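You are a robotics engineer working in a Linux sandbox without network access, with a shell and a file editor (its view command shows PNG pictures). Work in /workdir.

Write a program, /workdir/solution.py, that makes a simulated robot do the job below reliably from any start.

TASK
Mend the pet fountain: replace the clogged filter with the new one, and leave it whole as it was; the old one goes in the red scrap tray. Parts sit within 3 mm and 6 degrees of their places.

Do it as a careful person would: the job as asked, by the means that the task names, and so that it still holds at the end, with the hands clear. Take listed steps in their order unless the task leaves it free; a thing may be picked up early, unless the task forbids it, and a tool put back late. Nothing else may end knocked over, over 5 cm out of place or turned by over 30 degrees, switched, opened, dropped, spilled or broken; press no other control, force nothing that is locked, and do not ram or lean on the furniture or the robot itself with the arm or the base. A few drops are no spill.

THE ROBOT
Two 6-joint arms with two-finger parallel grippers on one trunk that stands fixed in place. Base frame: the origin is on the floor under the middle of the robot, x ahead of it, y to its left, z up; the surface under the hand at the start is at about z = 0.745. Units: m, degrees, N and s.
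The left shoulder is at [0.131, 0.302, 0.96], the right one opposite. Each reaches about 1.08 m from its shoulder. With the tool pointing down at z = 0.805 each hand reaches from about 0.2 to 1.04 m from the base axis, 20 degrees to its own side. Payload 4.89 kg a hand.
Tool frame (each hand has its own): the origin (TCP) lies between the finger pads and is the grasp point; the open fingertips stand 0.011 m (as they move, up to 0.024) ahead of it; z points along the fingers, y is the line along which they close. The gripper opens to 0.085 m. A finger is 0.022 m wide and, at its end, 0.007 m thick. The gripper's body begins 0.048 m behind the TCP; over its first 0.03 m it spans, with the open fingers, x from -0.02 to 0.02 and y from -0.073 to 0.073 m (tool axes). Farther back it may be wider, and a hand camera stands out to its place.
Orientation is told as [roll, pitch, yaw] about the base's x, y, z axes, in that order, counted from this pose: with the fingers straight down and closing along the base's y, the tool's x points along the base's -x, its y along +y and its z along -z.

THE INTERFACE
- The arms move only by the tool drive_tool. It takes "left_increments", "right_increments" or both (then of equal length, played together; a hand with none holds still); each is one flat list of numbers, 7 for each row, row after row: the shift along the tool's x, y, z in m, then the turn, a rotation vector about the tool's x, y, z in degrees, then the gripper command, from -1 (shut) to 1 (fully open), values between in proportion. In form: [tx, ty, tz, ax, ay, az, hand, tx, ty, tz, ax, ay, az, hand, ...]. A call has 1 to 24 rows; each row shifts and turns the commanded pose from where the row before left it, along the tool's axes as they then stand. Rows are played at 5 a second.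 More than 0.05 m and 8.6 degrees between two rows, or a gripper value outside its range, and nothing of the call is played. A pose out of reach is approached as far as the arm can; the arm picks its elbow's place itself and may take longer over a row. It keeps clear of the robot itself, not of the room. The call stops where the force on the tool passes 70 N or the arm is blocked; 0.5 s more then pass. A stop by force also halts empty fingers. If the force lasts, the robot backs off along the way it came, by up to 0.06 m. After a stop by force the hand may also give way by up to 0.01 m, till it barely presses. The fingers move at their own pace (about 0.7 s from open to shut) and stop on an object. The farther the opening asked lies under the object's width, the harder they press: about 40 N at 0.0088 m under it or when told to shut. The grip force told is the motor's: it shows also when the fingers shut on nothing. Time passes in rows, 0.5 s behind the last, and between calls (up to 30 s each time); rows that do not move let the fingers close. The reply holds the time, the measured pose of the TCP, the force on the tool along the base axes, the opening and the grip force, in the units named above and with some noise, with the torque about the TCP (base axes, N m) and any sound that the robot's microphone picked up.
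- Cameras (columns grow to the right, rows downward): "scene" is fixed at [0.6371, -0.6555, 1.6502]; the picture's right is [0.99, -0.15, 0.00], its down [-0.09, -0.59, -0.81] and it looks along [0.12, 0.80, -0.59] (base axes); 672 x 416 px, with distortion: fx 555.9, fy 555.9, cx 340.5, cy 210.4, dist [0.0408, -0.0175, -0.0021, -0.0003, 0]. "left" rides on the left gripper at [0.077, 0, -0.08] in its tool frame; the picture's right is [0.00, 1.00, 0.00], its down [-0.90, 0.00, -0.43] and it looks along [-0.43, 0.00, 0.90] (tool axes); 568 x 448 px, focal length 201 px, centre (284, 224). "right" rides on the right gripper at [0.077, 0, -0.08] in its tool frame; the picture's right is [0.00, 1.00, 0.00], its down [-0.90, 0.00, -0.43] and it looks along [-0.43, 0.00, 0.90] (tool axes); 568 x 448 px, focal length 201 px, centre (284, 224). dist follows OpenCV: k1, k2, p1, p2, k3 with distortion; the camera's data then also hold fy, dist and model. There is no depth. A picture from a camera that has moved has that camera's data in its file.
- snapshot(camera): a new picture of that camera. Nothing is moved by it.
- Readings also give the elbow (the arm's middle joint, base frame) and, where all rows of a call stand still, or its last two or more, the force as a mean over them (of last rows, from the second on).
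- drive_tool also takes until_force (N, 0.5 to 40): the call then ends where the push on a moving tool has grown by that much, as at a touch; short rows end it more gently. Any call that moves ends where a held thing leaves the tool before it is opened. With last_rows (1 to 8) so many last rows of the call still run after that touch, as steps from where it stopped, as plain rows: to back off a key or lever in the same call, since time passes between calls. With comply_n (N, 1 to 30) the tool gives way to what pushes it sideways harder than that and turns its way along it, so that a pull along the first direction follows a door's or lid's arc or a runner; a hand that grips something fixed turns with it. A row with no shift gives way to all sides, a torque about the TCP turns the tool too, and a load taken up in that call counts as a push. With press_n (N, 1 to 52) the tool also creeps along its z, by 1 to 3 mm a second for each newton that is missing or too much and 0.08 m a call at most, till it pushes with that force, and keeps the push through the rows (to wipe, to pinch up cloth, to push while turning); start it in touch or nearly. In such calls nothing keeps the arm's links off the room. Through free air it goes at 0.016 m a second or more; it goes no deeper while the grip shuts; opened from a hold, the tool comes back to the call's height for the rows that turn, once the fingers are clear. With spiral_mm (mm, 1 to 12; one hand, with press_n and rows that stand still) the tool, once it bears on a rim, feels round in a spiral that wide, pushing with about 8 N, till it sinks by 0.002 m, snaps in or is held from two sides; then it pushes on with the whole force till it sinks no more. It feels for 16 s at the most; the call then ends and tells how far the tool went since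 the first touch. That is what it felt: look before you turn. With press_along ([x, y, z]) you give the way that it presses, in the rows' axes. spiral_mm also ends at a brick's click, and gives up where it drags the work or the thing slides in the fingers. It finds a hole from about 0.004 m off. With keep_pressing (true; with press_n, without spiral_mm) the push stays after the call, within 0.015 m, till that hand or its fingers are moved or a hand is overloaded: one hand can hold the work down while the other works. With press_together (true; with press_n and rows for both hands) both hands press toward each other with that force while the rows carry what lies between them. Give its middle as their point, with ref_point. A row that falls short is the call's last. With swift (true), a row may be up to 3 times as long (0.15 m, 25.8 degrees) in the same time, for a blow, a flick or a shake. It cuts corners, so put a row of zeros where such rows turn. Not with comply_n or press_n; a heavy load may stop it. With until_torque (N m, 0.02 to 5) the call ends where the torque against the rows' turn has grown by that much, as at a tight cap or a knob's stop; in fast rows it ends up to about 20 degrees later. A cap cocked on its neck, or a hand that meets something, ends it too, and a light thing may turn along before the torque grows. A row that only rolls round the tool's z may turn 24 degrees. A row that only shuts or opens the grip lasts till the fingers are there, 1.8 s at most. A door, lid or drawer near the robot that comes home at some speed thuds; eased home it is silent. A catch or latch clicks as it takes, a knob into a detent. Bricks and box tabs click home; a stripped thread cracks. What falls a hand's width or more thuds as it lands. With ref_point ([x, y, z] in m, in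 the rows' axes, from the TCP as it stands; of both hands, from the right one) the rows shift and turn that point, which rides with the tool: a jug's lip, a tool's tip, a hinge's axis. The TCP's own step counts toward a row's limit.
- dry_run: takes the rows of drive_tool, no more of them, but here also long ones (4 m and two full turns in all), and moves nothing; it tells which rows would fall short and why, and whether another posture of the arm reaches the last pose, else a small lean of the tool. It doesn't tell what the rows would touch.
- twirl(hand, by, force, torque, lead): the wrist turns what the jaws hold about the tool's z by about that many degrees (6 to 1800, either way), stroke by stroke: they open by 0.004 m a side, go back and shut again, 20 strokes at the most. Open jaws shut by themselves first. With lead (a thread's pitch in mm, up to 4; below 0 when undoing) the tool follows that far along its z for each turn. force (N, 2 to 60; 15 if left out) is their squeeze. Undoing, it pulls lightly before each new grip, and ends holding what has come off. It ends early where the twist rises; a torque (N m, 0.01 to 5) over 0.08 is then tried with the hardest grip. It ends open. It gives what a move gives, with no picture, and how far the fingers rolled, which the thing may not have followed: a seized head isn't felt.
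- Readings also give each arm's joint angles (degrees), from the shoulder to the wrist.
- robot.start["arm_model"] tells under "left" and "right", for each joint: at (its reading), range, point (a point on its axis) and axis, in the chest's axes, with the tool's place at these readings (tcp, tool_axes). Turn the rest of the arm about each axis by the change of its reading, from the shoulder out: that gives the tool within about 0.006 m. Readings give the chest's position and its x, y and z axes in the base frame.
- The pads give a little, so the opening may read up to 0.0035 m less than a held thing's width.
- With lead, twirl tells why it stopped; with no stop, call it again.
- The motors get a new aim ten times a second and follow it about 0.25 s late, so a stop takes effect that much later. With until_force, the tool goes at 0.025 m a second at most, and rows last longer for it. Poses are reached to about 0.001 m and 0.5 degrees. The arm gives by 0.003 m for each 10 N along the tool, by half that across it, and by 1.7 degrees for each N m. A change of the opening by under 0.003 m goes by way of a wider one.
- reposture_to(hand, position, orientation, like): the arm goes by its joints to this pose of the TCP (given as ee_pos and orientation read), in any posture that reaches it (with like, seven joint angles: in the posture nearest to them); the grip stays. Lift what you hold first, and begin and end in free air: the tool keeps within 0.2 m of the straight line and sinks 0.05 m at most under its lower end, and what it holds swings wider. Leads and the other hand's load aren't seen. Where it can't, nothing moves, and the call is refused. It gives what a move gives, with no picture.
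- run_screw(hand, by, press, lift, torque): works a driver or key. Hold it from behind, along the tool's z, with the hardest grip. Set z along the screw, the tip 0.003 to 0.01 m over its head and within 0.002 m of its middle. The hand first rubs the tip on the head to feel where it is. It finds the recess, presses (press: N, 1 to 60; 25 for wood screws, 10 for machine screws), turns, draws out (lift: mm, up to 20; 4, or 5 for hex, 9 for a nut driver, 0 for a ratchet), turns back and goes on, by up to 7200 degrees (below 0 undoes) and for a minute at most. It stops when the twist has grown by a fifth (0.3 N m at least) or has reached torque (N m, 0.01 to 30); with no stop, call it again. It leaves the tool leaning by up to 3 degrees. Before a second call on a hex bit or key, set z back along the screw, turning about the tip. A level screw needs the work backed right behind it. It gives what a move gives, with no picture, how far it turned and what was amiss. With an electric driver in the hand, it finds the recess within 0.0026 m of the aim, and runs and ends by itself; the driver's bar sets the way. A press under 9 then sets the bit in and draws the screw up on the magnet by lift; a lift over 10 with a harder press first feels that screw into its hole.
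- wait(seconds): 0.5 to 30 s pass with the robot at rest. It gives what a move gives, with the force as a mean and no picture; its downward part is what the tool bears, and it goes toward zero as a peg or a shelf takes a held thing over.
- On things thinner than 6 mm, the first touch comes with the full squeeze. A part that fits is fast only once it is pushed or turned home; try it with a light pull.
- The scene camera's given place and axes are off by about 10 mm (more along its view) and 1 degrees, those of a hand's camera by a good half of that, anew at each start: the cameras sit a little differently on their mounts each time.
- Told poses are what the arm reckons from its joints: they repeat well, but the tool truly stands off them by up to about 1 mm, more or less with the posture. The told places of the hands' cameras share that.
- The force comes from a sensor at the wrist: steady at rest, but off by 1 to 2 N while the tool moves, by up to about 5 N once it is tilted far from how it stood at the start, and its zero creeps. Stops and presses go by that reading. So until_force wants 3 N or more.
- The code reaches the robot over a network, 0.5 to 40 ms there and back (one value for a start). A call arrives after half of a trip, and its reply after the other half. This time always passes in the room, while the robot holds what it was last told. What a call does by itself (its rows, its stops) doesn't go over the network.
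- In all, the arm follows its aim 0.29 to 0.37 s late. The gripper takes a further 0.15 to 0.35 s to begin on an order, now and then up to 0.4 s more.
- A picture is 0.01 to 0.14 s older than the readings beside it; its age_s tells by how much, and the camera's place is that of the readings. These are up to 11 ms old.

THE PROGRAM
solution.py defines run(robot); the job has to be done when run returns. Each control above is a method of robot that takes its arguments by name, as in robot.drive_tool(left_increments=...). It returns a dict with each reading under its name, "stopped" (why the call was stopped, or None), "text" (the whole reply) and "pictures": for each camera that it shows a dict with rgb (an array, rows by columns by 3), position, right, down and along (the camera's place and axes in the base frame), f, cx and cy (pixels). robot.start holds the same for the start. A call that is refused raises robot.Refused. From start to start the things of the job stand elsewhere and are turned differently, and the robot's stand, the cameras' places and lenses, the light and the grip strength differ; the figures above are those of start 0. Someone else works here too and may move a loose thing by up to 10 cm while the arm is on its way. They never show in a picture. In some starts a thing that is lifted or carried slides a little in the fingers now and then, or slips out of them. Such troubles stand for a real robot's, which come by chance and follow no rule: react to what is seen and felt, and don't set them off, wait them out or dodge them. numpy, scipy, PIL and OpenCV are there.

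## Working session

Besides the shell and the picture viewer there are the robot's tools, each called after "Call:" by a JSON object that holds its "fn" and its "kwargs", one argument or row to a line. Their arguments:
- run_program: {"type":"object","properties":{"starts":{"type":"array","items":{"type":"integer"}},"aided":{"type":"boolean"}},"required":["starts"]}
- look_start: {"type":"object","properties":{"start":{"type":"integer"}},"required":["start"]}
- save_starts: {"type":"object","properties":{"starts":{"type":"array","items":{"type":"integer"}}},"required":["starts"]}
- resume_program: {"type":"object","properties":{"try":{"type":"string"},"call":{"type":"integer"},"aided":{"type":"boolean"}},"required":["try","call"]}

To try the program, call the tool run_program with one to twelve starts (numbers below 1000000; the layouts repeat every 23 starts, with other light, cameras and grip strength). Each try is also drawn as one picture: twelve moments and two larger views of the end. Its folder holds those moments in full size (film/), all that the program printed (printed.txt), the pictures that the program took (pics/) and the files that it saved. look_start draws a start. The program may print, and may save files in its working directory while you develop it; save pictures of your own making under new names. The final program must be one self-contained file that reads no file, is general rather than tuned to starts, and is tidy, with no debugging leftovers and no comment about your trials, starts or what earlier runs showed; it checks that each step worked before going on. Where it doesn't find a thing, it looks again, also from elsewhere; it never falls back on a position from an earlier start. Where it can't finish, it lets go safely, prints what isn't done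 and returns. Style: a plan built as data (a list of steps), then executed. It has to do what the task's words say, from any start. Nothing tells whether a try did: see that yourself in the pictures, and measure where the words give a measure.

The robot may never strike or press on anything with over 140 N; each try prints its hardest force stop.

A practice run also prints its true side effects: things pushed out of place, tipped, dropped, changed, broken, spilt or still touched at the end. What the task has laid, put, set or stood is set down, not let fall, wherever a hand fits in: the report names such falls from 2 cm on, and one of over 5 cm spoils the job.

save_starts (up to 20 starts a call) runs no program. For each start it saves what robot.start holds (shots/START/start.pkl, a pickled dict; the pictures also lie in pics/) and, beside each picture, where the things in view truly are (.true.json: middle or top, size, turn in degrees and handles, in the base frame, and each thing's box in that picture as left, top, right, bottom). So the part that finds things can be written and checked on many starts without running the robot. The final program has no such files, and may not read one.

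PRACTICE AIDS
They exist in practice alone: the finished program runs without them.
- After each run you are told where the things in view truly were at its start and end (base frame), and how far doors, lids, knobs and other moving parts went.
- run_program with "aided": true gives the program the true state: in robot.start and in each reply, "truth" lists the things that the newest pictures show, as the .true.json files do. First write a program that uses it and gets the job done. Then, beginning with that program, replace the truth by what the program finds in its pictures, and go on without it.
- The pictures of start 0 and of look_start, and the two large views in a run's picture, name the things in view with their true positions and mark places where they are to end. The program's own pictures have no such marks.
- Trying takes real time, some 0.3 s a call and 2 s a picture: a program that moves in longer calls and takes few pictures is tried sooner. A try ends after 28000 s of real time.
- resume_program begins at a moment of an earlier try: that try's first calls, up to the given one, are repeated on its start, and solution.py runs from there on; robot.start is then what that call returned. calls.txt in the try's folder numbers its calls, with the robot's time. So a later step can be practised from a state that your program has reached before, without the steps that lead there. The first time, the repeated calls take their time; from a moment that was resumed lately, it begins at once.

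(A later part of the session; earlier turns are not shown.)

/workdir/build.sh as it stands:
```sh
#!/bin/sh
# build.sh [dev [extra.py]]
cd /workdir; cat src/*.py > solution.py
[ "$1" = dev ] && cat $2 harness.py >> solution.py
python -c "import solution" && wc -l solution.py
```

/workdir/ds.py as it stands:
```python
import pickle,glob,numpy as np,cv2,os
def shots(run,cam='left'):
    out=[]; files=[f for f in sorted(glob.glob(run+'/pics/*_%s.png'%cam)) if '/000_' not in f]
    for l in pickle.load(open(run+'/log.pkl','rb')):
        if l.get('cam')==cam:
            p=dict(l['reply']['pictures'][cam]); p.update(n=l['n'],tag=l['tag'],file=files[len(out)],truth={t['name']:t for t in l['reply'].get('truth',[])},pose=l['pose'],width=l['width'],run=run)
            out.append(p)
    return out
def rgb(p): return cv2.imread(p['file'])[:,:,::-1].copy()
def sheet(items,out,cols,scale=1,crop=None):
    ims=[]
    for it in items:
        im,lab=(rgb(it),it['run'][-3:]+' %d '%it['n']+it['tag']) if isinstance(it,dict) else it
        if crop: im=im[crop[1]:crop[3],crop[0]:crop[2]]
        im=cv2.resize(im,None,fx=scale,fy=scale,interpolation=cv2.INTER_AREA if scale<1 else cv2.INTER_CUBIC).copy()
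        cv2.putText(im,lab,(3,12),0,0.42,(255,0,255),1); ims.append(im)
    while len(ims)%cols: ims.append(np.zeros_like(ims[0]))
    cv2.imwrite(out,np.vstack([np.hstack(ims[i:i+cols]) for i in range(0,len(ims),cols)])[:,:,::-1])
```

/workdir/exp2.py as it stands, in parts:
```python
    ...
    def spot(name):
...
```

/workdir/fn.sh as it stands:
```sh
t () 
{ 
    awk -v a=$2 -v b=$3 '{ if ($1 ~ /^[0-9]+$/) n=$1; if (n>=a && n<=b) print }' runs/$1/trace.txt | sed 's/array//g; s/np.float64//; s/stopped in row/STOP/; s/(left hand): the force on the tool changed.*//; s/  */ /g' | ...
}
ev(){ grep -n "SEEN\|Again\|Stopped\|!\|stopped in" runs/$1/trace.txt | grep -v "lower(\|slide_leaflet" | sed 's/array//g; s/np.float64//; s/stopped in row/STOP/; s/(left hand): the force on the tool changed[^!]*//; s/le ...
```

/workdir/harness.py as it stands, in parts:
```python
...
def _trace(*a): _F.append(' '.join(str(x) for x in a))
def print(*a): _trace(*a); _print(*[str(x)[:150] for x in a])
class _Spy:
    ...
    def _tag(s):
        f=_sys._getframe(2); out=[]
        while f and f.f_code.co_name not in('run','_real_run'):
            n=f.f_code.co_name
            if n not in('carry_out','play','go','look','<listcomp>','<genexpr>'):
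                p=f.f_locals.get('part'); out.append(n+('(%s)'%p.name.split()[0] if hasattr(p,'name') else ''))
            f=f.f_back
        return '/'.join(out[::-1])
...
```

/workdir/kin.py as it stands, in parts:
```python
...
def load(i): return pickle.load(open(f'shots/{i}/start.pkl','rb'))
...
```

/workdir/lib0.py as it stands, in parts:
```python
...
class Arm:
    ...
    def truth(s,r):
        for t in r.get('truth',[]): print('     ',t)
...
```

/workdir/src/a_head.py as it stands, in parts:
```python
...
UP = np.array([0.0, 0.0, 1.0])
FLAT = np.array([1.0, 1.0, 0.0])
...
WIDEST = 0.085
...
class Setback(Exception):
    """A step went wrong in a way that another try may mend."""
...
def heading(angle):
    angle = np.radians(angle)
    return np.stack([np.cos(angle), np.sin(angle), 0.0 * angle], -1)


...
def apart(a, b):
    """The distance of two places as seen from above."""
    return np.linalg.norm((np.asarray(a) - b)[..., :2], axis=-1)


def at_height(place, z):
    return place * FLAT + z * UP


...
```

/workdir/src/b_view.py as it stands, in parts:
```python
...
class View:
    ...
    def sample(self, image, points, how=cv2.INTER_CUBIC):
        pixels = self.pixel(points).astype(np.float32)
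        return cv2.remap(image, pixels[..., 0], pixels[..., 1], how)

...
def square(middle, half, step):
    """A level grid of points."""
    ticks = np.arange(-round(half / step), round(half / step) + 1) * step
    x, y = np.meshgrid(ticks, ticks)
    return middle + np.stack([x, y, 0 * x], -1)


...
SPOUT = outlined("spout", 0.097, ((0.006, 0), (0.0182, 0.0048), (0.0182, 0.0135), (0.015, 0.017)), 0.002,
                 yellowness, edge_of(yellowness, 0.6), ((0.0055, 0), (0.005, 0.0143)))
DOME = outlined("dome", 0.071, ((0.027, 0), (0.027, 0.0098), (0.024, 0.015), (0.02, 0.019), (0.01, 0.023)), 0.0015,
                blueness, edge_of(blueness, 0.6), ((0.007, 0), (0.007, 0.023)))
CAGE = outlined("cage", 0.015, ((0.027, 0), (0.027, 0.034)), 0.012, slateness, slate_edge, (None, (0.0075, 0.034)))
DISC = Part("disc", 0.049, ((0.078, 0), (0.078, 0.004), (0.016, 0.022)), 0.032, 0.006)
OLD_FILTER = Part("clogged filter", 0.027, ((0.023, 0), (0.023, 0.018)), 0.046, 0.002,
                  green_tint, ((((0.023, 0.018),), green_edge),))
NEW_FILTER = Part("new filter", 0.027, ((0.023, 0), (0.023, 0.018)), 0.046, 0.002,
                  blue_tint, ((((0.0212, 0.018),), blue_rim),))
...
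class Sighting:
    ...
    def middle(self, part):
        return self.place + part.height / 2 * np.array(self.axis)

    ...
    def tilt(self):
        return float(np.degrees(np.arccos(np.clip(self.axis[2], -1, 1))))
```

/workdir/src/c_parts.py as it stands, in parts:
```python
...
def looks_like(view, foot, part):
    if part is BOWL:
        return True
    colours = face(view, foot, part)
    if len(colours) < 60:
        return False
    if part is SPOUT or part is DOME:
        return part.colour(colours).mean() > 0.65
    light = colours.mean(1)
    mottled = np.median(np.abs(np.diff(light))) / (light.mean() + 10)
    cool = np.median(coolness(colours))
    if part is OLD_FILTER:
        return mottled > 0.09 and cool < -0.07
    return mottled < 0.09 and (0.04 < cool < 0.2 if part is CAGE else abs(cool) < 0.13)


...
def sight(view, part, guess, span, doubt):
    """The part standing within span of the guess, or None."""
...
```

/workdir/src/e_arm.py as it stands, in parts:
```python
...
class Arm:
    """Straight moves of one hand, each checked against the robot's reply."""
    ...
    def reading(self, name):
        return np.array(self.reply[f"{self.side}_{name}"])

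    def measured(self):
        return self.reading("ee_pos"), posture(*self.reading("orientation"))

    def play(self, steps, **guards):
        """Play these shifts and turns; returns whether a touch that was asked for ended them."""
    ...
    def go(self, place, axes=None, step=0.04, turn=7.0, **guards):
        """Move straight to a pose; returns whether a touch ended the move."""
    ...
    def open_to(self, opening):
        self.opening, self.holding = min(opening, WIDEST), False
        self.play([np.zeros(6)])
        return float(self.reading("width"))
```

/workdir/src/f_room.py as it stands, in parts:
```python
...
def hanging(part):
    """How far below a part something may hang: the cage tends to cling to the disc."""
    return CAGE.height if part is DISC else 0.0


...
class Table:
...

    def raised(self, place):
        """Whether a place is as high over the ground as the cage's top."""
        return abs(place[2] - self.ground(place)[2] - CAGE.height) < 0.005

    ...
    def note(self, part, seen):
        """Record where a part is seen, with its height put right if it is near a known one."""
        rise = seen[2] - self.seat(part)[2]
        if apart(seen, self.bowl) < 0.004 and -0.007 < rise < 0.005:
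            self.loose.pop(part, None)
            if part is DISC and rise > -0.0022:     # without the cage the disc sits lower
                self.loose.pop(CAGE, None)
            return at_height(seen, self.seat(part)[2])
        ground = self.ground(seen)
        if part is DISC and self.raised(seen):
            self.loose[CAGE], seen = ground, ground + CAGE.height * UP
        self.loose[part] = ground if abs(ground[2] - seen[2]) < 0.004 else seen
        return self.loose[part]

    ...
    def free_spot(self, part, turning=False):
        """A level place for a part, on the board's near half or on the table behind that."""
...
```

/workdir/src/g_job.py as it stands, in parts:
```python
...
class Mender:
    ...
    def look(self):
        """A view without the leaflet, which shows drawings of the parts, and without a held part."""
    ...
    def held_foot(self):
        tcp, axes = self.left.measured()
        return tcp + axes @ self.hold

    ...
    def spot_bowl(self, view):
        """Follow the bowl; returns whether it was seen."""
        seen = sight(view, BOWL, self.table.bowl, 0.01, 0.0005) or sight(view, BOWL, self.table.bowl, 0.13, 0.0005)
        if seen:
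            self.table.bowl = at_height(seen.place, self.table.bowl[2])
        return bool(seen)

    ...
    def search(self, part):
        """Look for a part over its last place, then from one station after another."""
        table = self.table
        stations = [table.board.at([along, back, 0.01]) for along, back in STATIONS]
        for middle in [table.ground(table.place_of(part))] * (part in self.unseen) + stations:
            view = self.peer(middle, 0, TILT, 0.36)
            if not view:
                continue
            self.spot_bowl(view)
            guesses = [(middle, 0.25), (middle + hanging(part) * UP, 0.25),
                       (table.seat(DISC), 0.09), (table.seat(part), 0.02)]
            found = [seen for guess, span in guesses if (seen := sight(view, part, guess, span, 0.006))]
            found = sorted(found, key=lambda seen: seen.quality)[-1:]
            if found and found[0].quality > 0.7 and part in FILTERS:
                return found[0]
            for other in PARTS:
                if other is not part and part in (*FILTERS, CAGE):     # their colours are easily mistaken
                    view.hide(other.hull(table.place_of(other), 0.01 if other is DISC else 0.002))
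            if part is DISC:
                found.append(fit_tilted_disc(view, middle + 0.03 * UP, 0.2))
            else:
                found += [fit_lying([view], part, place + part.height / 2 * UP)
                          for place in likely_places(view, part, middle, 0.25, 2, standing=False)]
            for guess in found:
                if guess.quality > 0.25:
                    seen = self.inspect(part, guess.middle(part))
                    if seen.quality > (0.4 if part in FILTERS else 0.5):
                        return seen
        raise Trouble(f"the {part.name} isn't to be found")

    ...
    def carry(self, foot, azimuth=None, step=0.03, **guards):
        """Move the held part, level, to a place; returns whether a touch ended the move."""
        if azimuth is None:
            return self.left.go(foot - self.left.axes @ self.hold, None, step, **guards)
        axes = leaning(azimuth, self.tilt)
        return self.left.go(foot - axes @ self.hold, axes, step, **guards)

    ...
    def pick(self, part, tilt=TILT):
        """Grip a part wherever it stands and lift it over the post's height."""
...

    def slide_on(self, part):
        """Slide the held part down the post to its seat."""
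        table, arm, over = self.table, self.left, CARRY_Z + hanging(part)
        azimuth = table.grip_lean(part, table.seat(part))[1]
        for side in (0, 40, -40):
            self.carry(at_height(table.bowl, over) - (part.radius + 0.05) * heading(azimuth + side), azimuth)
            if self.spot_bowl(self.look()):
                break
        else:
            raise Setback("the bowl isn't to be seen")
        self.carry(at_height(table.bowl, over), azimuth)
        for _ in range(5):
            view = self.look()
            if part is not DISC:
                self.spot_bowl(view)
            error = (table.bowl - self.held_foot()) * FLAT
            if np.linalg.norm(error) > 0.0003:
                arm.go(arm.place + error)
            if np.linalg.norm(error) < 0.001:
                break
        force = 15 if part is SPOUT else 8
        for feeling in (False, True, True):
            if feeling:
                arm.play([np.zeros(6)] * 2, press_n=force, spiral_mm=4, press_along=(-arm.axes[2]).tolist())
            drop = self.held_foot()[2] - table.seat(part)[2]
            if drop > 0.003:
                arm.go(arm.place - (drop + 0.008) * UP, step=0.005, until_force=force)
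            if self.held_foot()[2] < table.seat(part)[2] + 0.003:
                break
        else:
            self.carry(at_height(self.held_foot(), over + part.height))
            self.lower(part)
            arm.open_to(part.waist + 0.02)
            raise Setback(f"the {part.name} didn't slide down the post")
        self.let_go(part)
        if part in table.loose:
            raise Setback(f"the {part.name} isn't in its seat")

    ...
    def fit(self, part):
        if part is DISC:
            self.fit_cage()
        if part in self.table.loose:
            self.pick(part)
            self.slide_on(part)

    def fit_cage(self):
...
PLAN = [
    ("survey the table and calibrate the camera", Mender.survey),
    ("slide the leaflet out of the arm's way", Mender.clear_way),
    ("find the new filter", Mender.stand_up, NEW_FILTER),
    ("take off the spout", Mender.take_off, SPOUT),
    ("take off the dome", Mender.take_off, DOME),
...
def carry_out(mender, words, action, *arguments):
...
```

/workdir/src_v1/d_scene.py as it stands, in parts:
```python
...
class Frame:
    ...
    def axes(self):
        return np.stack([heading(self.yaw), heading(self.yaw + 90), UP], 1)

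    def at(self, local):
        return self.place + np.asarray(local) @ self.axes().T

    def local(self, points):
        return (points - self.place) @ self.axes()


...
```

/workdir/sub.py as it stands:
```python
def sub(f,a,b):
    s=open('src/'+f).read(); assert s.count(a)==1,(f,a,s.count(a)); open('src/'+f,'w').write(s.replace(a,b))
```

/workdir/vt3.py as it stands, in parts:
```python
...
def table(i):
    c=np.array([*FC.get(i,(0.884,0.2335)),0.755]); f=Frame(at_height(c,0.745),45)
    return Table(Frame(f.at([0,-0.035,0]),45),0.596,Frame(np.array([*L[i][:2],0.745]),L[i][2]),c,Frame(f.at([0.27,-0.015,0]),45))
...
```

```bash
cd /workdir; python - <<'E'
from sub import sub
sub('c_parts.py','(0.04 < cool < 0.2 if part is CAGE else abs(cool) < 0.13)','(0.02 < cool < 0.22 if part is CAGE else abs(cool) < 0.16)')
sub('g_job.py','''        force = 15 if part is SPOUT else 8
        for feeling in (False, True, True):
            if feeling:
                arm.play([np.zeros(6)] * 2, press_n=force, spiral_mm=4, press_along=(-arm.axes[2]).tolist())
            drop = self.held_foot()[2] - table.seat(part)[2]
            if drop > 0.003:
                arm.go(arm.place - (drop + 0.008) * UP, step=0.005, until_force=force)
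            if self.held_foot()[2] < table.seat(part)[2] + 0.003:
                break
        else:
            self.carry(at_height(self.held_foot(), over + part.height))
''','''        if not self.push_home(part):
            self.carry(at_height(self.held_foot(), over + part.height))
''')
sub('g_job.py','''    def slide_on(self, part):
''','''    def push_home(self, part):
        """Push the held part down, feeling for the post if it sticks; returns whether it came home."""
        arm, seat, force = self.left, self.table.seat(part)[2], 15 if part is SPOUT else 8
        for feeling in (False, True, False, True, False):
            if feeling:
                arm.play([np.zeros(6)] * 2, press_n=force, spiral_mm=4, press_along=(-arm.axes[2]).tolist())
            else:
                arm.go(arm.place - (self.held_foot()[2] - seat + 0.011) * UP, step=0.005, until_force=force)
            if "snap" in arm.reply.get("heard", "") if part is SPOUT else self.held_foot()[2] < seat + 0.01:
                return True
        return False

    def slide_on(self, part):
''')
sub('g_job.py','''        if part in self.table.loose:
            self.pick(part)
            self.slide_on(part)
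''','''        if part in self.table.loose or part is SPOUT:      # it counts as home only once it was heard to snap
            self.pick(part)
            self.slide_on(part)
''')
sub('g_job.py','''            guesses = [(middle, 0.25), (middle + hanging(part) * UP, 0.25),
                       (table.seat(DISC), 0.09), (table.seat(part), 0.02)]
''','''            seen = sight(view, part, table.seat(part), 0.01, 0.003)
            if seen and seen.tilt() < 3 and table.seated(part, seen.place):
                return seen
            guesses = [(middle, 0.25), (table.seat(DISC), 0.09)] + [(middle + CAGE.height * UP, 0.25)] * (part is DISC)
''')
sub('f_room.py','''        rise = seen[2] - self.seat(part)[2]
        if apart(seen, self.bowl) < 0.004 and -0.007 < rise < 0.005:
            self.loose.pop(part, None)
            if part is DISC and rise > -0.0022:     # without the cage the disc sits lower
''','''        if self.seated(part, seen):
            self.loose.pop(part, None)
            if part is DISC and seen[2] > self.seat(part)[2] - 0.0022:      # without the cage it sits lower
''')
sub('f_room.py','''    def raised(self, place):''','''    def seated(self, part, place):
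        return apart(place, self.bowl) < 0.004 and -0.007 < place[2] - self.seat(part)[2] < 0.005

    def raised(self, place):''')
E
python - <<'E'
import pickle
L=pickle.load(open('runs/026_start36/log.pkl','rb')); print(repr(L[437]['reply']['heard']))
L=pickle.load(open('runs/025_start31/log.pkl','rb')); print(repr(L[292]['reply']['heard']))
E
grep -h -A12 "take_off(disc)/pick(disc)/locate" runs/026_*/trace.txt | grep "sight disc" | head -0
for r in runs/026_* runs/024_*; do echo $r $(grep -A1 "slide_on(disc)/let_go(disc) " $r/trace.txt | grep "sight disc" | tail -1 | sed 's/array//; s/np.float64//g') $(grep "sight bowl" $r/trace.txt | tail -1 | cut -c1-45); done
```

```text
'snap'
'thud, thud'
runs/026_start35 sight disc [0.886 0.234 0.804] 0.02 -> (([0.8847, 0.2338, 0.8039]), (1.0), 0.1) sight bowl [0.884 0.234 0.755] 0.01 ->
runs/026_start36 sight disc [0.883 0.233 0.806] 0.02 -> (([0.8819, 0.2329, 0.8061]), (1.0), 0.1) sight bowl [0.882 0.232 0.757] 0.01 ->
runs/026_start37 sight disc [0.919 0.201 0.804] 0.02 -> (([0.9189, 0.2004, 0.8045]), (1.0), 0.2) sight bowl [0.918 0.201 0.755] 0.01 ->
runs/026_start38 sight disc [0.885 0.234 0.803] 0.02 -> (([0.8843, 0.2337, 0.8035]), (1.0), 0.2) sight bowl [0.884 0.233 0.754] 0.01 ->
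runs/026_start39 sight bowl [0.884 0.234 0.753] 0.01 ->
runs/026_start40 sight disc [0.884 0.232 0.804] 0.02 -> (([0.8835, 0.2323, 0.8043]), (1.0), 0.3) sight bowl [0.884 0.232 0.755] 0.01 ->
runs/026_start41 sight disc [0.885 0.233 0.804] 0.02 -> (([0.8847, 0.2327, 0.8037]), (1.0), 0.2) sight bowl [0.884 0.233 0.755] 0.01 ->
runs/026_start42 sight disc [0.849 0.339 0.802] 0.02 -> (([0.849 , 0.3387, 0.8022]), (1.0), 0.1) sight bowl [0.848 0.339 0.753] 0.01 ->
runs/026_start43 sight disc [0.884 0.233 0.804] 0.02 -> (([0.8838, 0.2327, 0.8042]), (1.0), 0.3) sight bowl [0.883 0.233 0.755] 0.01 ->
runs/026_start44 sight disc [0.885 0.235 0.805] 0.02 -> (([0.8836, 0.2355, 0.8047]), (1.0), 0.1) sight bowl [0.885 0.235 0.756] 0.01 ->
runs/026_start45 sight disc [0.885 0.234 0.804] 0.02 -> (([0.8846, 0.2341, 0.804 ]), (1.0), 0.1) sight bowl [0.884 0.234 0.755] 0.01 ->
runs/026_start46 sight disc [0.742 0.446 0.804] 0.02 -> (([0.7416, 0.4463, 0.8038]), (1.0), 0.0) sight bowl [0.742 0.446 0.755] 0.01 ->
runs/024_start23 sight disc [0.742 0.445 0.804] 0.02 -> (([0.7417, 0.4454, 0.8041]), (1.0), 0.1) sight bowl [0.742 0.446 0.755] 0.01 ->
runs/024_start24 sight bowl [0.886 0.233 0.755] 0.01 ->
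runs/024_start25 sight disc [0.883 0.234 0.804] 0.02 -> (([0.8825, 0.2341, 0.8037]), (1.0), 0.1) sight bowl [0.882 0.234 0.755] 0.01 ->
runs/024_start26 sight disc [0.884 0.233 0.803] 0.02 -> (([0.8841, 0.2329, 0.8036]), (1.0), 0.1) sight bowl [0.884 0.233 0.754] 0.01 ->
runs/024_start27 sight disc [0.884 0.234 0.804] 0.02 -> (([0.8836, 0.2335, 0.8044]), (1.0), 0.3) sight bowl [0.884 0.233 0.755] 0.01 ->
runs/024_start28 sight bowl [0.883 0.233 0.756] 0.01 ->
runs/024_start29 sight disc [0.885 0.234 0.805] 0.02 -> (([0.8851, 0.2336, 0.8048]), (1.0), 0.2) sight bowl [0.885 0.233 0.756] 0.01 ->
runs/024_start30 sight disc [0.886 0.233 0.806] 0.02 -> (([0.8857, 0.2335, 0.8059]), (1.0), 0.2) sight bowl [0.885 0.233 0.757] 0.01 ->
runs/024_start31
runs/024_start32 sight disc [0.884 0.234 0.804] 0.02 -> (([0.8838, 0.234 , 0.8039]), (1.0), 0.1) sight bowl [0.883 0.234 0.755] 0.01 ->
runs/024_start33 sight disc [0.884 0.233 0.803] 0.02 -> (([0.8834, 0.2336, 0.8031]), (1.0), 0.1) sight bowl [0.884 0.234 0.754] 0.01 ->
runs/024_start34 sight disc [0.884 0.234 0.804] 0.02 -> (([0.8841, 0.2339, 0.8039]), (1.0), 0.2) sight bowl [0.921 0.198 0.755] 0.01 ->
```

```bash
cd /workdir; grep -B1 "left the tool" runs/*/trace.txt runs/*/printed.txt 2>/dev/null | sed 's/stopped in row/STOP/; s/(left hand): the held thing left the tool; the comman/LEFT/; s/  */ /g' | cut -c1-210 | head -60; ls runs | wc -l
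```

```text
runs/024_start34/trace.txt- sight dome [0.732 0.344 0.871] 0.015 -> (array([0.7315, 0.3441, 0.8712]), 0.94, 0.0)
runs/024_start34/trace.txt: 70 101.0 l take_off(dome)/lower(dome)/carry [0.7335, 0.3413, 0.7819] F [0.3, -0.9, 0.9] w 0.0483 0.1 STOP 6 LEFT !heard: thud
--
runs/025_start26/trace.txt- 95 164.6 l flip(new)/stand_up(new)/move_out(new)/travel [0.6, 0.0503, 0.9544] F [0.6, 0.5, -1.6] w 0.0445 22.5 
runs/025_start26/trace.txt: 96 166.6 l flip(new)/stand_up(new)/move_out(new)/travel [0.6983, 0.1691, 0.931] F [2.0, 0.8, -3.1] w 0.0373 0.0 STOP 6 LEFT !heard: thud
--
runs/025_start26/trace.txt-234 410.8 l flip(new)/stand_up(new)/move_out(new)/grasp(new)/open_to [0.6855, 0.2831, 0.7802] F [1.9, 0.8, -1.5] w 0.0452 29.1 
runs/025_start26/trace.txt:235 412.9 l flip(new)/stand_up(new)/move_out(new)/travel [0.6844, 0.2833, 0.9249] F [1.6, 1.3, -2.7] w 0.0364 0.0 STOP 4 LEFT
--
runs/025_start31/trace.txt- sight spout [0.92 0.198 0.852] 0.02 -> None
runs/025_start31/trace.txt:292 475.0 l flip(spout)/search(spout)/search(spout)/peer/travel [0.7089, -0.0468, 1.0045] F [-1.7, 1.2, -1.0] w 0.0267 0.1 STOP 3 LEFT !heard: thud, thud
--
runs/026_start35/trace.txt-115 167.3 l fit(new)/pick(new)/grasp(new)/open_to [0.7251, -0.0662, 0.7823] F [-0.4, -0.3, 0.1] w 0.0448 15.7 
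runs/026_start35/trace.txt:116 170.0 l fit(new)/pick(new)/lift/carry [0.725, -0.0659, 0.9006] F [-0.6, -0.8, 0.0] w 0.0364 0.0 STOP 9 LEFT
--
runs/009_start8/printed.txt- 123.3 l grip 0.0370 [0.7971, -0.1067, 0.7935] err [ 8.1 21.3 7. ] [-0.7 -0.4 -0.3] F [0.4, -3.5, 12.2] w 0.0381 3.3 
runs/009_start8/printed.txt: 124.3 l [0.7958, -0.1044, 0.7973] err [ 6.8 23.6 -102.2] [-0.3 -0.1 -0.2] F [-0.1, 0.2, 0.5] w 0.0363 0.0 STOP 3 LEFTded pose is now the measured one
--
runs/009_start8/printed.txt- 142.8 l grip 0.0230 [0.7916, 0.1088, 0.7943] err [ 2.6 0.8 12.9] [ 0.2 -0.6 -0.2] F [1.2, 3.4, 25.0] w 0.0561 31.9 
runs/009_start8/printed.txt: 144.0 l [0.7894, 0.108, 0.8232] err [ 0.4 0. -109.2] [ 0. 0.1 -0.2] F [0.9, 0.3, 1.4] w 0.0223 0.1 STOP 4 LEFTded pose is now the measured one
--
runs/009_start8/printed.txt- 161.5 l grip 0.0450 [0.7214, 0.1279, 0.7952] err [ 1.4 7.9 17.7] [ 2.1 -1.4 0.5] F [-4.2, 23.0, 35.4] w 0.066 26.5 
runs/009_start8/printed.txt: 162.8 l [0.719, 0.1203, 0.8115] err [ -1. 0.3 -79. ] [ 0.2 -0.2 0. ] F [1.4, 0.2, -1.2] w 0.0459 0.1 STOP 4 LEFTded pose is now the measured one
--
runs/017_start2/printed.txt-123 121.2 l [0.9513, 0.3023, 0.8947] err [-0.1 0.2 -0.2] [-0.4 -0.2 -0.2] F [0.5, -0.5, -0.7] w 0.0448 17.4 
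runs/017_start2/printed.txt:125 123.6 l [1.0664, 0.3983, 0.8332] err [-1.1 -0. 1.2] [-0.4 0.1 -0. ] F [1.1, 0.5, 1.2] w 0.0364 0.1 STOP 7 LEFTded pose i
--
runs/017_start4/printed.txt- CAGE LEFT
runs/017_start4/printed.txt:170 165.3 l drinking disc lift [0.7002, 0.3693, 0.9126] err [ 0.3 0.2 -21.9] [-0.1 0.1 0. ] F [1.7, -0.3, 0.2] w 0.0227 0.0 STOP 2 LEFTded pose i
--
runs/017_start7/printed.txt-119 114.3 l clogged filter grip 0.0370 [0.8804, 0.2314, 0.8099] err [-0.2 -0. 0.7] [-0.2 0.4 0. ] F [1.4, 0.1, 0.3] w 0.0449 35.9 
runs/017_start7/printed.txt:121 116.3 l clogged filter lift [0.8807, 0.2315, 0.8863] err [ 0.1 0.1 -8.7] [-0.1 0.3 0. ] F [1.4, -0.5, 0.6] w 0.0364 0.0 STOP 6 LEFTded pose i
--
runs/020_start8/printed.txt-Again: fit the cage, as it slipped out of the fingers.
runs/020_start8/printed.txt:153 209.4 l fit_cage/locate(disc)/travel [0.767, 0.0417, 0.905] F [0.2, -0.1, -0.3] w 0.048 0.1 STOP 1 LEFT
runs/020_start8/printed.txt:Stopped, as the left arm was stopped: STOP 1 LEFTded pose is now the measured one. Not done: fit the cage; fit the disc; fit the dome; push the spout home; put the leaflet back.
101
```

```bash
cd /workdir; python - <<'E'
from sub import sub
sub('g_job.py','''        for side in (0, 40, -40):
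            self.carry(at_height(table.bowl, over) - (part.radius + 0.05) * heading(azimuth + side), azimuth)
            if self.spot_bowl(self.look()):
                break
        else:
            raise Setback("the bowl isn't to be seen")
        self.carry(at_height(table.bowl, over), azimuth)
        for _ in range(5):
            view = self.look()
            if part is not DISC:
                self.spot_bowl(view)
            error = (table.bowl - self.held_foot()) * FLAT
            if np.linalg.norm(error) > 0.0003:
                arm.go(arm.place + error)
            if np.linalg.norm(error) < 0.001:
                break
''','''        asides = [(part.radius + 0.05) * heading(azimuth + side) for side in (0, 40, -40)]
        for aside in asides if part is DISC else [0] + asides:      # from over the post the disc hides the bowl
            self.carry(at_height(table.bowl, over) - aside, azimuth)
            if self.spot_bowl(self.look()):
                break
        else:
            raise Setback("the bowl isn't to be seen")
        for _ in range(5):
            error = at_height(table.bowl, over) - self.held_foot()
            arm.go(arm.place + error, step=0.03)
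            if np.linalg.norm(error[:2]) < 0.001:
                break
            view = self.look()
            if part is not DISC:
                self.spot_bowl(view)
''')
E
cat > x_slip.py <<'E'


# ---- experiment: let things fall at random moments to test the recovery
RNG=np.random.default_rng(); HAZARD=1/70; SLIPS=[0]
_play=Arm.play
def play(arm,steps,**guards):
    if arm.side=='left' and arm.holding and not guards and np.any(steps) and SLIPS[0]<4 and 'move_out' not in arm.robot._tag():
        hits=np.nonzero(RNG.random(len(steps))<HAZARD)[0]
        if len(hits):
            k=max(int(hits[0])-1,0); SLIPS[0]+=1; g0=arm.opening/WIDEST*2-1; g1=(float(arm.reading('width'))+0.007)/WIDEST*2-1
            rows=[float(v) for i,s in enumerate(list(steps)[:k+4]) for v in (*s,g0 if i<k else g1)]
            arm.reply=arm.robot.drive_tool(left_increments=rows); arm.place,arm.axes=arm.measured()
            arm.open_to(arm.opening+0.03); arm.slipped=True
            raise Setback('INJECT')
    return _play(arm,steps,**guards)
Arm.play=play
TN={SPOUT:'yellow spout',DOME:'blue fountain dome',DISC:'drinking disc',CAGE:'filter cage',OLD_FILTER:'clogged filter',NEW_FILTER:'new filter'}
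_search=Mender.search
def search(m,part):
    seen=None
    try: seen=_search(m,part); return seen
    finally:
        t=m.robot.truth.get(TN[part])
        if t: _trace('   SEEN',part.name,'true',t['centre'],'r %d'%(1000*apart(t['centre'],m.table.bowl)),'tilt',t['tilt'],*(('got',round(seen.tilt()),((seen.middle(part)-t['centre'])*1000).round(1),round(seen.quality,2)) if seen else ()))
Mender.search=search
E
./build.sh dev x_slip.py
```

```text
1764 solution.py
```

Call:
{"fn": "run_program", "kwargs": {
  "starts": [47,48,49,50,51,52,53,54,55,56,57,58],
  "aided": true
}}

```text
start 47: the program ran to its end; ended at 476 s after 318 calls; force stops 0; side effects: none; picture: runs/027_start47/film.png
truly, at the start (base frame, m): new filter middle [0.717, 0.045, 0.764], turned 49.0 degrees; drinking disc middle [0.884, 0.233, 0.815], turned 45.0 degrees; blue fountain dome middle [0.884, 0.233, 0.837], turned 45.0 degrees; yellow spout middle [0.884, 0.233, 0.86], turned 45.0 degrees; pet scrap top [1.085, 0.414, 0.759], turned 45.0 degrees
truly, at the end (base frame, m): drinking disc middle [0.883, 0.234, 0.815], turned 46.0 degrees; blue fountain dome middle [0.883, 0.235, 0.837], turned -140.0 degrees; yellow spout middle [0.883, 0.235, 0.86], turned 45.0 degrees; clogged filter middle [1.067, 0.398, 0.768], turned 49.0 degrees; pet scrap top [1.085, 0.414, 0.759], turned 45.0 degrees
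Again: take off the dome, as INJECT.
Again: take off the dome, as INJECT.
Again: fit the dome, as INJECT.
Again: fit the dome, as INJECT.
The fountain is whole, with the new filter; the clogged one lies in the scrap tray.

start 48: the program ran to its end; ended at 303 s after 195 calls; force stops 0; side effects: none; picture: runs/027_start48/film.png
truly, at the start (base frame, m): new filter middle [0.695, 0.111, 0.764], turned 45.0 degrees; drinking disc middle [0.884, 0.234, 0.815], turned 45.0 degrees; blue fountain dome middle [0.884, 0.234, 0.837], turned 45.0 degrees; yellow spout middle [0.884, 0.234, 0.86], turned 45.0 degrees; pet scrap top [1.085, 0.414, 0.759], turned 45.0 degrees
truly, at the end (base frame, m): drinking disc middle [0.884, 0.234, 0.815], turned 42.0 degrees; blue fountain dome middle [0.883, 0.233, 0.837], turned 48.0 degrees; yellow spout middle [0.884, 0.234, 0.86], turned 45.0 degrees; clogged filter middle [1.066, 0.401, 0.768], turned 53.0 degrees; pet scrap top [1.083, 0.416, 0.759], turned 45.0 degrees
The fountain is whole, with the new filter; the clogged one lies in the scrap tray.

start 49: the program ran to its end; ended at 290 s after 198 calls; force stops 0; side effects: none; picture: runs/027_start49/film.png
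truly, at the start (base frame, m): new filter middle [0.667, 0.024, 0.764], turned -165.0 degrees; drinking disc middle [0.884, 0.234, 0.815], turned 45.0 degrees; blue fountain dome middle [0.884, 0.234, 0.837], turned 45.0 degrees; yellow spout middle [0.884, 0.234, 0.86], turned 45.0 degrees; pet scrap top [1.085, 0.414, 0.759], turned 45.0 degrees
truly, at the end (base frame, m): drinking disc middle [0.884, 0.234, 0.815], turned 45.0 degrees; blue fountain dome middle [0.884, 0.234, 0.837], turned 43.0 degrees; yellow spout middle [0.884, 0.234, 0.86], turned 44.0 degrees; clogged filter middle [1.07, 0.399, 0.768], turned 44.0 degrees; pet scrap top [1.085, 0.414, 0.759], turned 45.0 degrees
The fountain is whole, with the new filter; the clogged one lies in the scrap tray.

start 50: the program ran to its end; ended at 348 s after 241 calls; force stops 0; side effects: none; picture: runs/027_start50/film.png
truly, at the start (base frame, m): new filter middle [0.701, 0.062, 0.764], turned 31.0 degrees; drinking disc middle [0.884, 0.233, 0.815], turned 45.0 degrees; blue fountain dome middle [0.884, 0.233, 0.837], turned 45.0 degrees; yellow spout middle [0.884, 0.233, 0.86], turned 45.0 degrees; pet scrap top [1.085, 0.414, 0.759], turned 45.0 degrees; pet fountain leaflet middle [0.706, 0.488, 0.878], turned 27.0 degrees
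truly, at the end (base frame, m): drinking disc middle [0.884, 0.233, 0.815], turned 41.0 degrees; blue fountain dome middle [0.884, 0.232, 0.837], turned 42.0 degrees; yellow spout middle [0.884, 0.232, 0.86], turned 44.0 degrees; clogged filter middle [1.07, 0.399, 0.768], turned 42.0 degrees; pet scrap top [1.085, 0.414, 0.759], turned 45.0 degrees
Again: lay the clogged filter in the scrap tray, as INJECT.
Again: fit the disc, as INJECT.
The fountain is whole, with the new filter; the clogged one lies in the scrap tray.

start 51: the program ran to its end; ended at 251 s after 180 calls; force stops 0; side effects: pet plate is still touched; picture: runs/027_start51/film.png
truly, at the start (base frame, m): new filter middle [0.778, -0.074, 0.764], turned -173.0 degrees; drinking disc middle [0.884, 0.233, 0.815], turned 45.0 degrees; blue fountain dome middle [0.884, 0.233, 0.837], turned 45.0 degrees; yellow spout middle [0.884, 0.233, 0.86], turned 45.0 degrees; pet scrap top [1.085, 0.414, 0.759], turned 45.0 degrees; pet fountain leaflet middle [0.72, 0.49, 0.878], turned 61.0 degrees
truly, at the end (base frame, m): filter cage middle [0.732, 0.073, 0.892], turned 23.0 degrees; new filter middle [0.884, 0.234, 0.791], turned -173.0 degrees; drinking disc middle [0.732, 0.074, 0.92], turned 23.0 degrees; blue fountain dome middle [0.647, 0.256, 0.756], turned 139.0 degrees; yellow spout middle [0.887, 0.093, 0.763], turned 35.0 degrees; clogged filter middle [1.07, 0.4, 0.768], turned 47.0 degrees; pet scrap top [1.085, 0.414, 0.759], turned 45.0 degrees; pet fountain bowl middle [0.884, 0.233, 0.807], turned 45.0 degrees; grey pet board middle [0.909, 0.209, 0.75], turned 45.0 degrees
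Again: take off the spout, as INJECT.
Again: take off the disc, as INJECT.
Again: fit the new filter, as INJECT.
Again: fit the cage, as INJECT.
Stopped, as there is no room to set the disc down. Not done: fit the cage; fit the disc; fit the dome; push the spout home; put the leaflet back.
Couldn't tidy up, as there is no room to set the disc down.

start 52: the program ran to its end; ended at 159 s after 97 calls; force stops 0; side effects: none; picture: runs/027_start52/film.png
truly, at the start (base frame, m): new filter middle [0.766, 0.063, 0.764], turned 59.0 degrees; drinking disc middle [0.884, 0.233, 0.815], turned 45.0 degrees; blue fountain dome middle [0.884, 0.233, 0.837], turned 45.0 degrees; yellow spout middle [0.884, 0.233, 0.86], turned 45.0 degrees; pet scrap top [1.085, 0.414, 0.759], turned 45.0 degrees
truly, at the end (base frame, m): new filter middle [0.766, 0.063, 0.764], turned 59.0 degrees; drinking disc middle [0.884, 0.234, 0.815], turned 45.0 degrees; blue fountain dome middle [0.878, 0.085, 0.766], turned 23.0 degrees; yellow spout middle [0.732, 0.201, 0.763], turned 55.0 degrees; pet scrap top [1.085, 0.414, 0.759], turned 45.0 degrees
Again: take off the dome, as INJECT.
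Stopped, as the left arm has no way to go. Not done: take off the dome; take off the disc; take off the cage; lay the clogged filter in the scrap tray

start 53: the program ran to its end; ended at 520 s after 331 calls; force stops 0; side effects: none; picture: runs/027_start53/film.png
truly, at the start (base frame, m): new filter middle [0.703, 0.042, 0.764], turned 131.0 degrees; drinking disc middle [0.884, 0.233, 0.815], turned 45.0 degrees; blue fountain dome middle [0.884, 0.233, 0.837], turned 45.0 degrees; yellow spout middle [0.884, 0.233, 0.86], turned 45.0 degrees; pet scrap top [1.085, 0.414, 0.759], turned 45.0 degrees
truly, at the end (base frame, m): drinking disc middle [0.883, 0.233, 0.815], turned -82.0 degrees; blue fountain dome middle [0.884, 0.233, 0.837], turned 44.0 degrees; yellow spout middle [0.884, 0.233, 0.86], turned -27.0 degrees; clogged filter middle [1.07, 0.4, 0.768], turned 49.0 degrees; pet scrap top [1.085, 0.414, 0.759], turned 45.0 degrees
Again: fit the new filter, as INJECT.
Again: fit the cage, as INJECT.
Again: fit the cage, as INJECT.
Again: push the spout home, as INJECT.
The fountain is whole, with the new filter; the clogged one lies in the scrap tray.

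start 54: the program ran to its end; ended at 110 s after 72 calls; force stops 0; side effects: pet dome is still touched; picture: runs/027_start54/film.png
truly, at the start (base frame, m): new filter middle [0.789, -0.129, 0.764], turned 132.0 degrees; drinking disc middle [0.919, 0.198, 0.815], turned 45.0 degrees; blue fountain dome middle [0.919, 0.198, 0.837], turned 45.0 degrees; yellow spout middle [0.919, 0.198, 0.86], turned 45.0 degrees; pet scrap top [1.121, 0.378, 0.759], turned 45.0 degrees
truly, at the end (base frame, m): new filter middle [0.789, -0.129, 0.764], turned 132.0 degrees; drinking disc middle [0.919, 0.198, 0.815], turned 45.0 degrees; blue fountain dome middle [0.919, 0.198, 0.886], turned 45.0 degrees; yellow spout middle [0.926, 0.042, 0.763], turned 0.0 degrees; pet scrap top [1.121, 0.378, 0.759], turned 45.0 degrees; pet fountain bowl middle [0.919, 0.198, 0.807], turned 45.0 degrees; grey pet board middle [0.944, 0.173, 0.75], turned 45.0 degrees; red scrap tray middle [1.121, 0.378, 0.766], turned 45.0 degrees
Stopped, as there is no room to set the dome down. Not done: take off the dome; take off the disc; take off the cage; lay the clogged filter in the sc
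Couldn't tidy up, as there is no room to set the dome down.

start 55: the program ran to its end; ended at 368 s after 265 calls; force stops 0; side effects: none; picture: runs/027_start55/film.png
truly, at the start (base frame, m): new filter middle [0.766, 0.021, 0.764], turned 34.0 degrees; drinking disc middle [0.884, 0.233, 0.815], turned 45.0 degrees; blue fountain dome middle [0.884, 0.233, 0.837], turned 45.0 degrees; yellow spout middle [0.884, 0.233, 0.86], turned 45.0 degrees; pet scrap top [1.085, 0.414, 0.759], turned 45.0 degrees
truly, at the end (base frame, m): drinking disc middle [0.884, 0.234, 0.815], turned 24.0 degrees; blue fountain dome middle [0.883, 0.233, 0.837], turned 44.0 degrees; yellow spout middle [0.884, 0.233, 0.86], turned 51.0 degrees; clogged filter middle [1.07, 0.398, 0.768], turned 50.0 degrees; pet scrap top [1.085, 0.414, 0.759], turned 45.0 degrees
Again: take off the dome, as INJECT.
Again: fit the dome, as INJECT.
Again: push the spout home, as INJECT.
The fountain is whole, with the new filter; the clogged one lies in the scrap tray.

start 56: the program ran to its end; ended at 369 s after 244 calls; force stops 0; side effects: none; picture: runs/027_start56/film.png
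truly, at the start (base frame, m): new filter middle [0.829, -0.027, 0.764], turned -26.0 degrees; drinking disc middle [0.884, 0.233, 0.815], turned 45.0 degrees; blue fountain dome middle [0.884, 0.233, 0.837], turned 45.0 degrees; yellow spout middle [0.884, 0.233, 0.86], turned 45.0 degrees; pet scrap top [1.085, 0.414, 0.759], turned 45.0 degrees; pet fountain leaflet middle [0.691, 0.455, 0.878], turned 45.0 degrees
truly, at the end (base frame, m): drinking disc middle [0.884, 0.233, 0.815], turned 43.0 degrees; blue fountain dome middle [0.883, 0.232, 0.837], turned 46.0 degrees; yellow spout middle [0.884, 0.233, 0.86], turned 47.0 degrees; clogged filter middle [1.068, 0.399, 0.768], turned 47.0 degrees; pet scrap top [1.084, 0.415, 0.759], turned 45.0 degrees
Again: fit the cage, as INJECT.
The fountain is whole, with the new filter; the clogged one lies in the scrap tray.

start 57: the program ran to its end; ended at 298 s after 199 calls; force stops 0; side effects: none; picture: runs/027_start57/film.png
truly, at the start (base frame, m): new filter middle [0.667, 0.021, 0.764], turned 55.0 degrees; drinking disc middle [0.884, 0.234, 0.815], turned 45.0 degrees; blue fountain dome middle [0.884, 0.234, 0.837], turned 45.0 degrees; yellow spout middle [0.884, 0.234, 0.86], turned 45.0 degrees; pet scrap top [1.085, 0.414, 0.759], turned 45.0 degrees
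truly, at the end (base frame, m): drinking disc middle [0.884, 0.233, 0.815], turned 44.0 degrees; blue fountain dome middle [0.884, 0.234, 0.837], turned 42.0 degrees; yellow spout middle [0.883, 0.234, 0.86], turned 45.0 degrees; clogged filter middle [1.069, 0.399, 0.768], turned 51.0 degrees; pet scrap top [1.084, 0.415, 0.759], turned 45.0 degrees
The fountain is whole, with the new filter; the clogged one lies in the scrap tray.

start 58: the program ran to its end; ended at 478 s after 311 calls; force stops 0; side effects: none; picture: runs/027_start58/film.png
truly, at the start (base frame, m): new filter middle [0.728, -0.066, 0.764], turned -82.0 degrees; drinking disc middle [0.884, 0.233, 0.815], turned 45.0 degrees; blue fountain dome middle [0.884, 0.233, 0.837], turned 45.0 degrees; yellow spout middle [0.884, 0.233, 0.86], turned 45.0 degrees; pet scrap top [1.085, 0.414, 0.759], turned 45.0 degrees
truly, at the end (base frame, m): drinking disc middle [0.885, 0.231, 0.815], turned 40.0 degrees; blue fountain dome middle [0.884, 0.231, 0.837], turned 39.0 degrees; yellow spout middle [0.882, 0.129, 0.763], turned 43.0 degrees; clogged filter middle [1.069, 0.402, 0.768], turned 50.0 degrees; pet scrap top [1.084, 0.415, 0.759], turned 45.0 degrees
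Again: take off the disc, as INJECT.
Again: fit the cage, as INJECT.
Again: fit the dome, as INJECT.
Again: push the spout home, as INJECT.
Stopped, as the hand can't get at the spout. Not done: push the spout home; put the leaflet back.
```

```bash
cd /workdir; . ./fn.sh; for s in 47 50 51 52 53 55 56 58; do echo == $s; grep "SEEN\|Again\|Stopped" runs/027_start$s/trace.txt | sed 's/  */ /g' | cut -c1-150; done
cat > rp.py <<'E'
# replay logged replies through the program
from vt import *
import glob
class End(Exception): pass
class Replay:
    class Refused(Exception): pass
    def __init__(s,run):
        s.L=pickle.load(open(run+'/log.pkl','rb')); s.n=0; s.start=s.L[0]['reply']; s.shots={x['n']:x for x in ds.shots(run)}
    def next(s,what):
        s.n+=1
        if s.n>=len(s.L) or s.L[s.n]['what']!=what: raise End('%d %s'%(s.n,what))
        return s.L[s.n]['reply']
    def drive_tool(s,**k): return s.next('drive_tool')
    def snapshot(s,camera):
        r=s.next('snapshot'); r['pictures'][camera]['rgb']=ds.rgb(s.shots[s.n]); return r
def mender_of(run,steps=3):
    m=Mender(Replay('runs/'+run))
    for st in PLAN[:steps]: carry_out(m,*st)
    return m
def draw(T,marks=(),out='my/a.png'):
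    g=T.board.at(square(np.array([-0.1,0.15,0.01]),0.5,0.00125)); v=T.overviews[-1]
    im=np.clip(v.sample(v.rgb,g),0,255).astype(np.uint8)[::-1].copy()
    px=lambda p:(int((T.board.local(p)[0]+0.6)/0.00125),int((0.65-T.board.local(p)[1])/0.00125))
    for p,pl in T.loose.items(): cv2.circle(im,px(pl),int(p.radius/0.00125),(255,0,0),2)
    for pl,r,c in marks: cv2.circle(im,px(pl),max(int(r/0.00125),1),c,1)
    cv2.imwrite(out,im[:,:,::-1])
E
cat > g3.py <<'E'
from rp import *
m=mender_of('027_start54',4); T=m.table; print(T.loose,T.depth,T.board,T.leaflet,len(T.overviews))
d=T.free_spot(DISC); print(d)
marks=[(d,0.078,(0,255,0))]
_g=T.grip_lean
def g(part,spot,*a):
    r=_g(part,spot,*a); print(part.name,spot.round(3),np.round(r,3)); marks.append((spot,0.003,(0,0,255))); return r
T.grip_lean=g
try: print(T.free_spot(DOME))
except Trouble as t: print(t)
draw(T,marks)
E
python g3.py
```

```text
== 47
 SEEN new filter true [0.717, 0.045, 0.764] r 251 tilt 0 got 0 [-0.2 0.3 0.5] 1.0
Again: take off the dome, as INJECT.
 SEEN dome true [0.883, 0.234, 0.837] r 0 tilt 0 got 0 [-0.1 -0.1 2.5] 1.0
Again: take off the dome, as INJECT.
 SEEN dome true [0.882, 0.169, 0.823] r 64 tilt 156 got 157 [-0.9 0.5 -1.2] 0.74
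 SEEN dome true [0.622, 0.079, 0.766] r 304 tilt 0 got 1 [-0.6 -0. 0.8] 0.78
Again: fit the dome, as INJECT.
 SEEN dome true [0.621, 0.079, 0.766] r 304 tilt 0 got 2 [-0.6 0.1 0.6] 0.77
Again: fit the dome, as INJECT.
 SEEN dome true [0.646, 0.095, 0.766] r 275 tilt 0 got 2 [-0.2 0.7 0.3] 0.78
== 50
 SEEN new filter true [0.701, 0.062, 0.764] r 251 tilt 0 got 0 [1. 0. 2.3] 1.0
Again: lay the clogged filter in the scrap tray, as INJECT.
 SEEN clogged filter true [0.884, 0.232, 0.791] r 1 tilt 0 got 0 [-0.4 1.3 -0.3] 0.35
Again: fit the disc, as INJECT.
 SEEN disc true [0.884, 0.233, 0.815] r 0 tilt 0 got 0 [0.2 0.1 0.6] 1.0
== 51
 SEEN new filter true [0.778, -0.074, 0.764] r 325 tilt 0 got 0 [-0. 0.9 3.9] 1.0
Again: take off the spout, as INJECT.
 SEEN spout true [0.887, 0.093, 0.763] r 140 tilt 0 got 2 [ 0.5 -0.2 1.9] 0.83
Again: take off the disc, as INJECT.
 SEEN disc true [0.884, 0.233, 0.815] r 0 tilt 0 got 0 [ 0. -0.2 1.2] 1.0
Again: fit the new filter, as INJECT.
 SEEN new filter true [0.778, -0.074, 0.764] r 325 tilt 0 got 0 [0.1 0.4 3. ] 1.0
Again: fit the cage, as INJECT.
 SEEN disc true [0.732, 0.074, 0.8] r 221 tilt 0 got 0 [ 0.3 -0.5 0.3] 1.0
Stopped, as there is no room to set the disc down. Not done: fit the cage; fit the disc; fit the dome; push the spout home; put the leaflet back.
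== 52
 SEEN new filter true [0.766, 0.063, 0.764] r 206 tilt 0 got 0 [-0.2 -0.1 1.1] 1.0
Again: take off the dome, as INJECT.
 SEEN dome true [0.878, 0.085, 0.766] r 148 tilt 0
Stopped, as the left arm has no way to go. Not done: take off the dome; take off the disc; take off the cage; lay the clogged filter in the scrap tray
== 53
 SEEN new filter true [0.703, 0.042, 0.764] r 263 tilt 0 got 0 [ 0.3 -0.3 1.2] 1.0
Again: fit the new filter, as INJECT.
 SEEN new filter true [0.703, 0.041, 0.764] r 264 tilt 0 got 0 [0.2 0.5 0.9] 1.0
Again: fit the cage, as INJECT.
 SEEN disc true [0.593, 0.275, 0.79] r 294 tilt 0 got 0 [ 0.8 -0.9 -0.2] 1.0
Again: fit the cage, as INJECT.
 SEEN disc true [0.657, 0.285, 0.775] r 233 tilt 16 got 15 [ 0.6 -0.6 -0.4] 1.0
 SEEN disc true [0.691, 0.088, 0.766] r 242 tilt 0 got 0 [ 0.2 -0.6 -0.5] 1.0
 SEEN cage true [0.575, 0.281, 0.762] r 313 tilt 0 got 1 [ 0. -0.3 -0.9] 0.83
Again: push the spout home, as INJECT.
 SEEN spout true [0.661, 0.261, 0.754] r 225 tilt 0 got 2 [ 0.2 -0.1 0.6] 0.82
== 55
 SEEN new filter true [0.766, 0.021, 0.764] r 241 tilt 0 got 0 [-1.6 -1.4 -0. ] 1.0
Again: take off the dome, as INJECT.
 SEEN dome true [0.879, 0.069, 0.766] r 163 tilt 0 got 4 [-1.7 -1.6 0.9] 0.82
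Again: fit the dome, as INJECT.
 SEEN dome true [0.878, 0.069, 0.766] r 163 tilt 0 got 3 [-1.2 -1.8 0.8] 0.81
Again: push the spout home, as INJECT.
 SEEN spout true [0.732, 0.201, 0.763] r 153 tilt 0 got 1 [-0.7 -1.1 1.7] 0.77
== 56
 SEEN new filter true [0.829, -0.027, 0.764] r 264 tilt 0 got 0 [-1.4 -0.6 3. ] 1.0
Again: fit the cage, as INJECT.
 SEEN disc true [0.719, 0.087, 0.8] r 219 tilt 0 got 0 [ 0.1 -0.7 -0.1] 1.0
== 58
 SEEN new filter true [0.728, -0.066, 0.764] r 335 tilt 0 got 1 [-0.4 -1.7 2.1] 0.74
Again: take off the disc, as INJECT.
 SEEN disc true [0.721, 0.088, 0.8] r 217 tilt 0 got 0 [-0.8 -0.9 1.6] 1.0
Again: fit the cage, as INJECT.
 SEEN disc true [0.805, 0.002, 0.766] r 243 tilt 0 got 0 [-1.6 -1.3 1.8] 1.0
 SEEN cage true [0.722, 0.088, 0.772] r 216 tilt 0 got 1 [-1.6 -1.5 1.6] 0.67
Again: fit the dome, as INJECT.
 SEEN dome true [0.636, 0.263, 0.756] r 250 tilt 0 got 3 [ 0.2 -2. 4.2] 0.73
Again: push the spout home, as INJECT.
 SEEN spout true [0.882, 0.129, 0.763] r 100 tilt 180 got 179 [-1.4 -1.6 1.8] 0.62
Stopped, as the hand can't get at the spout. Not done: push the spout home; put the leaflet back.
{Part(name='new filter', seat=0.027, profile=((0.023, 0), (0.023, 0.018)), waist=0.046, bite=0.002, colour=<function blue_tint at 0x7f80e604cfe0>, circles=((((0.0212, 0.018),), <function blue_rim at 0x7f80e604d4e0>),), mouths=()): array([ 0.79013508, -0.12855125,  0.755     ]), Part(name='spout', seat=0.097, profile=((0.006, 0), (0.0182, 0.0048), (0.0182, 0.0135), (0.015, 0.017)), waist=0.036, bite=0.002, colour=<function yellowness at 0x7f80e604cb80>, circles=((((0.006, 0), (0.0182, 0.0048), (0.0182, 0.0135), (0.015, 0.017)), <function edge_of.<locals>.edge at 0x7f80e604dee0>),), mouths=((0.0055, 0), (0.005, 0.0143))): array([0.92621823, 0.04044299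, 0.755     ])} 0.5960000000000003 Frame(place=array([0.94657992, 0.17441702, 0.745     ]), yaw=45.362266050786474) Frame(place=array([0.74006803, 0.61880079, 0.745     ]), yaw=44.67694375617863) 5
[0.77065622 0.03895172 0.755     ]
disc [0.771 0.039 0.755] [ 0.03 12.8 ]
dome [0.762 0.301 0.745] [ -0.006 150.341]
dome [0.741 0.279 0.745] [-0.006 98.315]
dome [0.748 0.3   0.745] [ -0.015 100.139]
dome [0.734 0.286 0.745] [-0.012 98.768]
dome [0.734 0.3   0.745] [-0.016 99.929]
dome [0.741 0.307 0.745] [ -0.016 100.613]
dome [0.748 0.315 0.745] [ -0.02  101.285]
dome [0.706 0.258 0.745] [ -0.002 115.893]
dome [0.706 0.272 0.745] [ -0.008 117.078]
dome [0.699 0.265 0.745] [ -0.008 116.336]
dome [0.698 0.279 0.745] [ -0.013 117.539]
dome [0.685 0.236 0.745] [  0.    123.618]
dome [0.684 0.251 0.745] [ -0.005 124.818]
dome [0.684 0.265 0.745] [ -0.011 126.031]
dome [0.684 0.279 0.745] [ -0.016 127.258]
dome [0.671 0.222 0.745] [  0.002 132.045]
dome [0.677 0.272 0.745] [-0.019 56.491]
dome [0.664 0.201 0.745] [  0.007 130.05 ]
dome [0.663 0.229 0.745] [-0.005 42.452]
dome [0.741 0.322 0.745] [ -0.021 101.774]
dome [0.656 0.208 0.745] [ 0.    40.428]
dome [0.698 0.293 0.745] [ -0.019 118.753]
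dome [0.656 0.25  0.745] [-0.008 54.117]
dome [0.649 0.215 0.745] [ 0.001 50.817]
dome [0.649 0.243 0.745] [-0.005 53.3  ]
dome [0.649 0.257 0.745] [-0.008 64.568]
dome [0.642 0.18  0.745] [ 0.009 37.57 ]
dome [0.642 0.236 0.745] [-0.002 62.471]
dome [0.635 0.201 0.745] [ 0.009 49.136]
dome [0.635 0.172 0.745] [ 0.013 36.724]
there is no room to set the dome down
```

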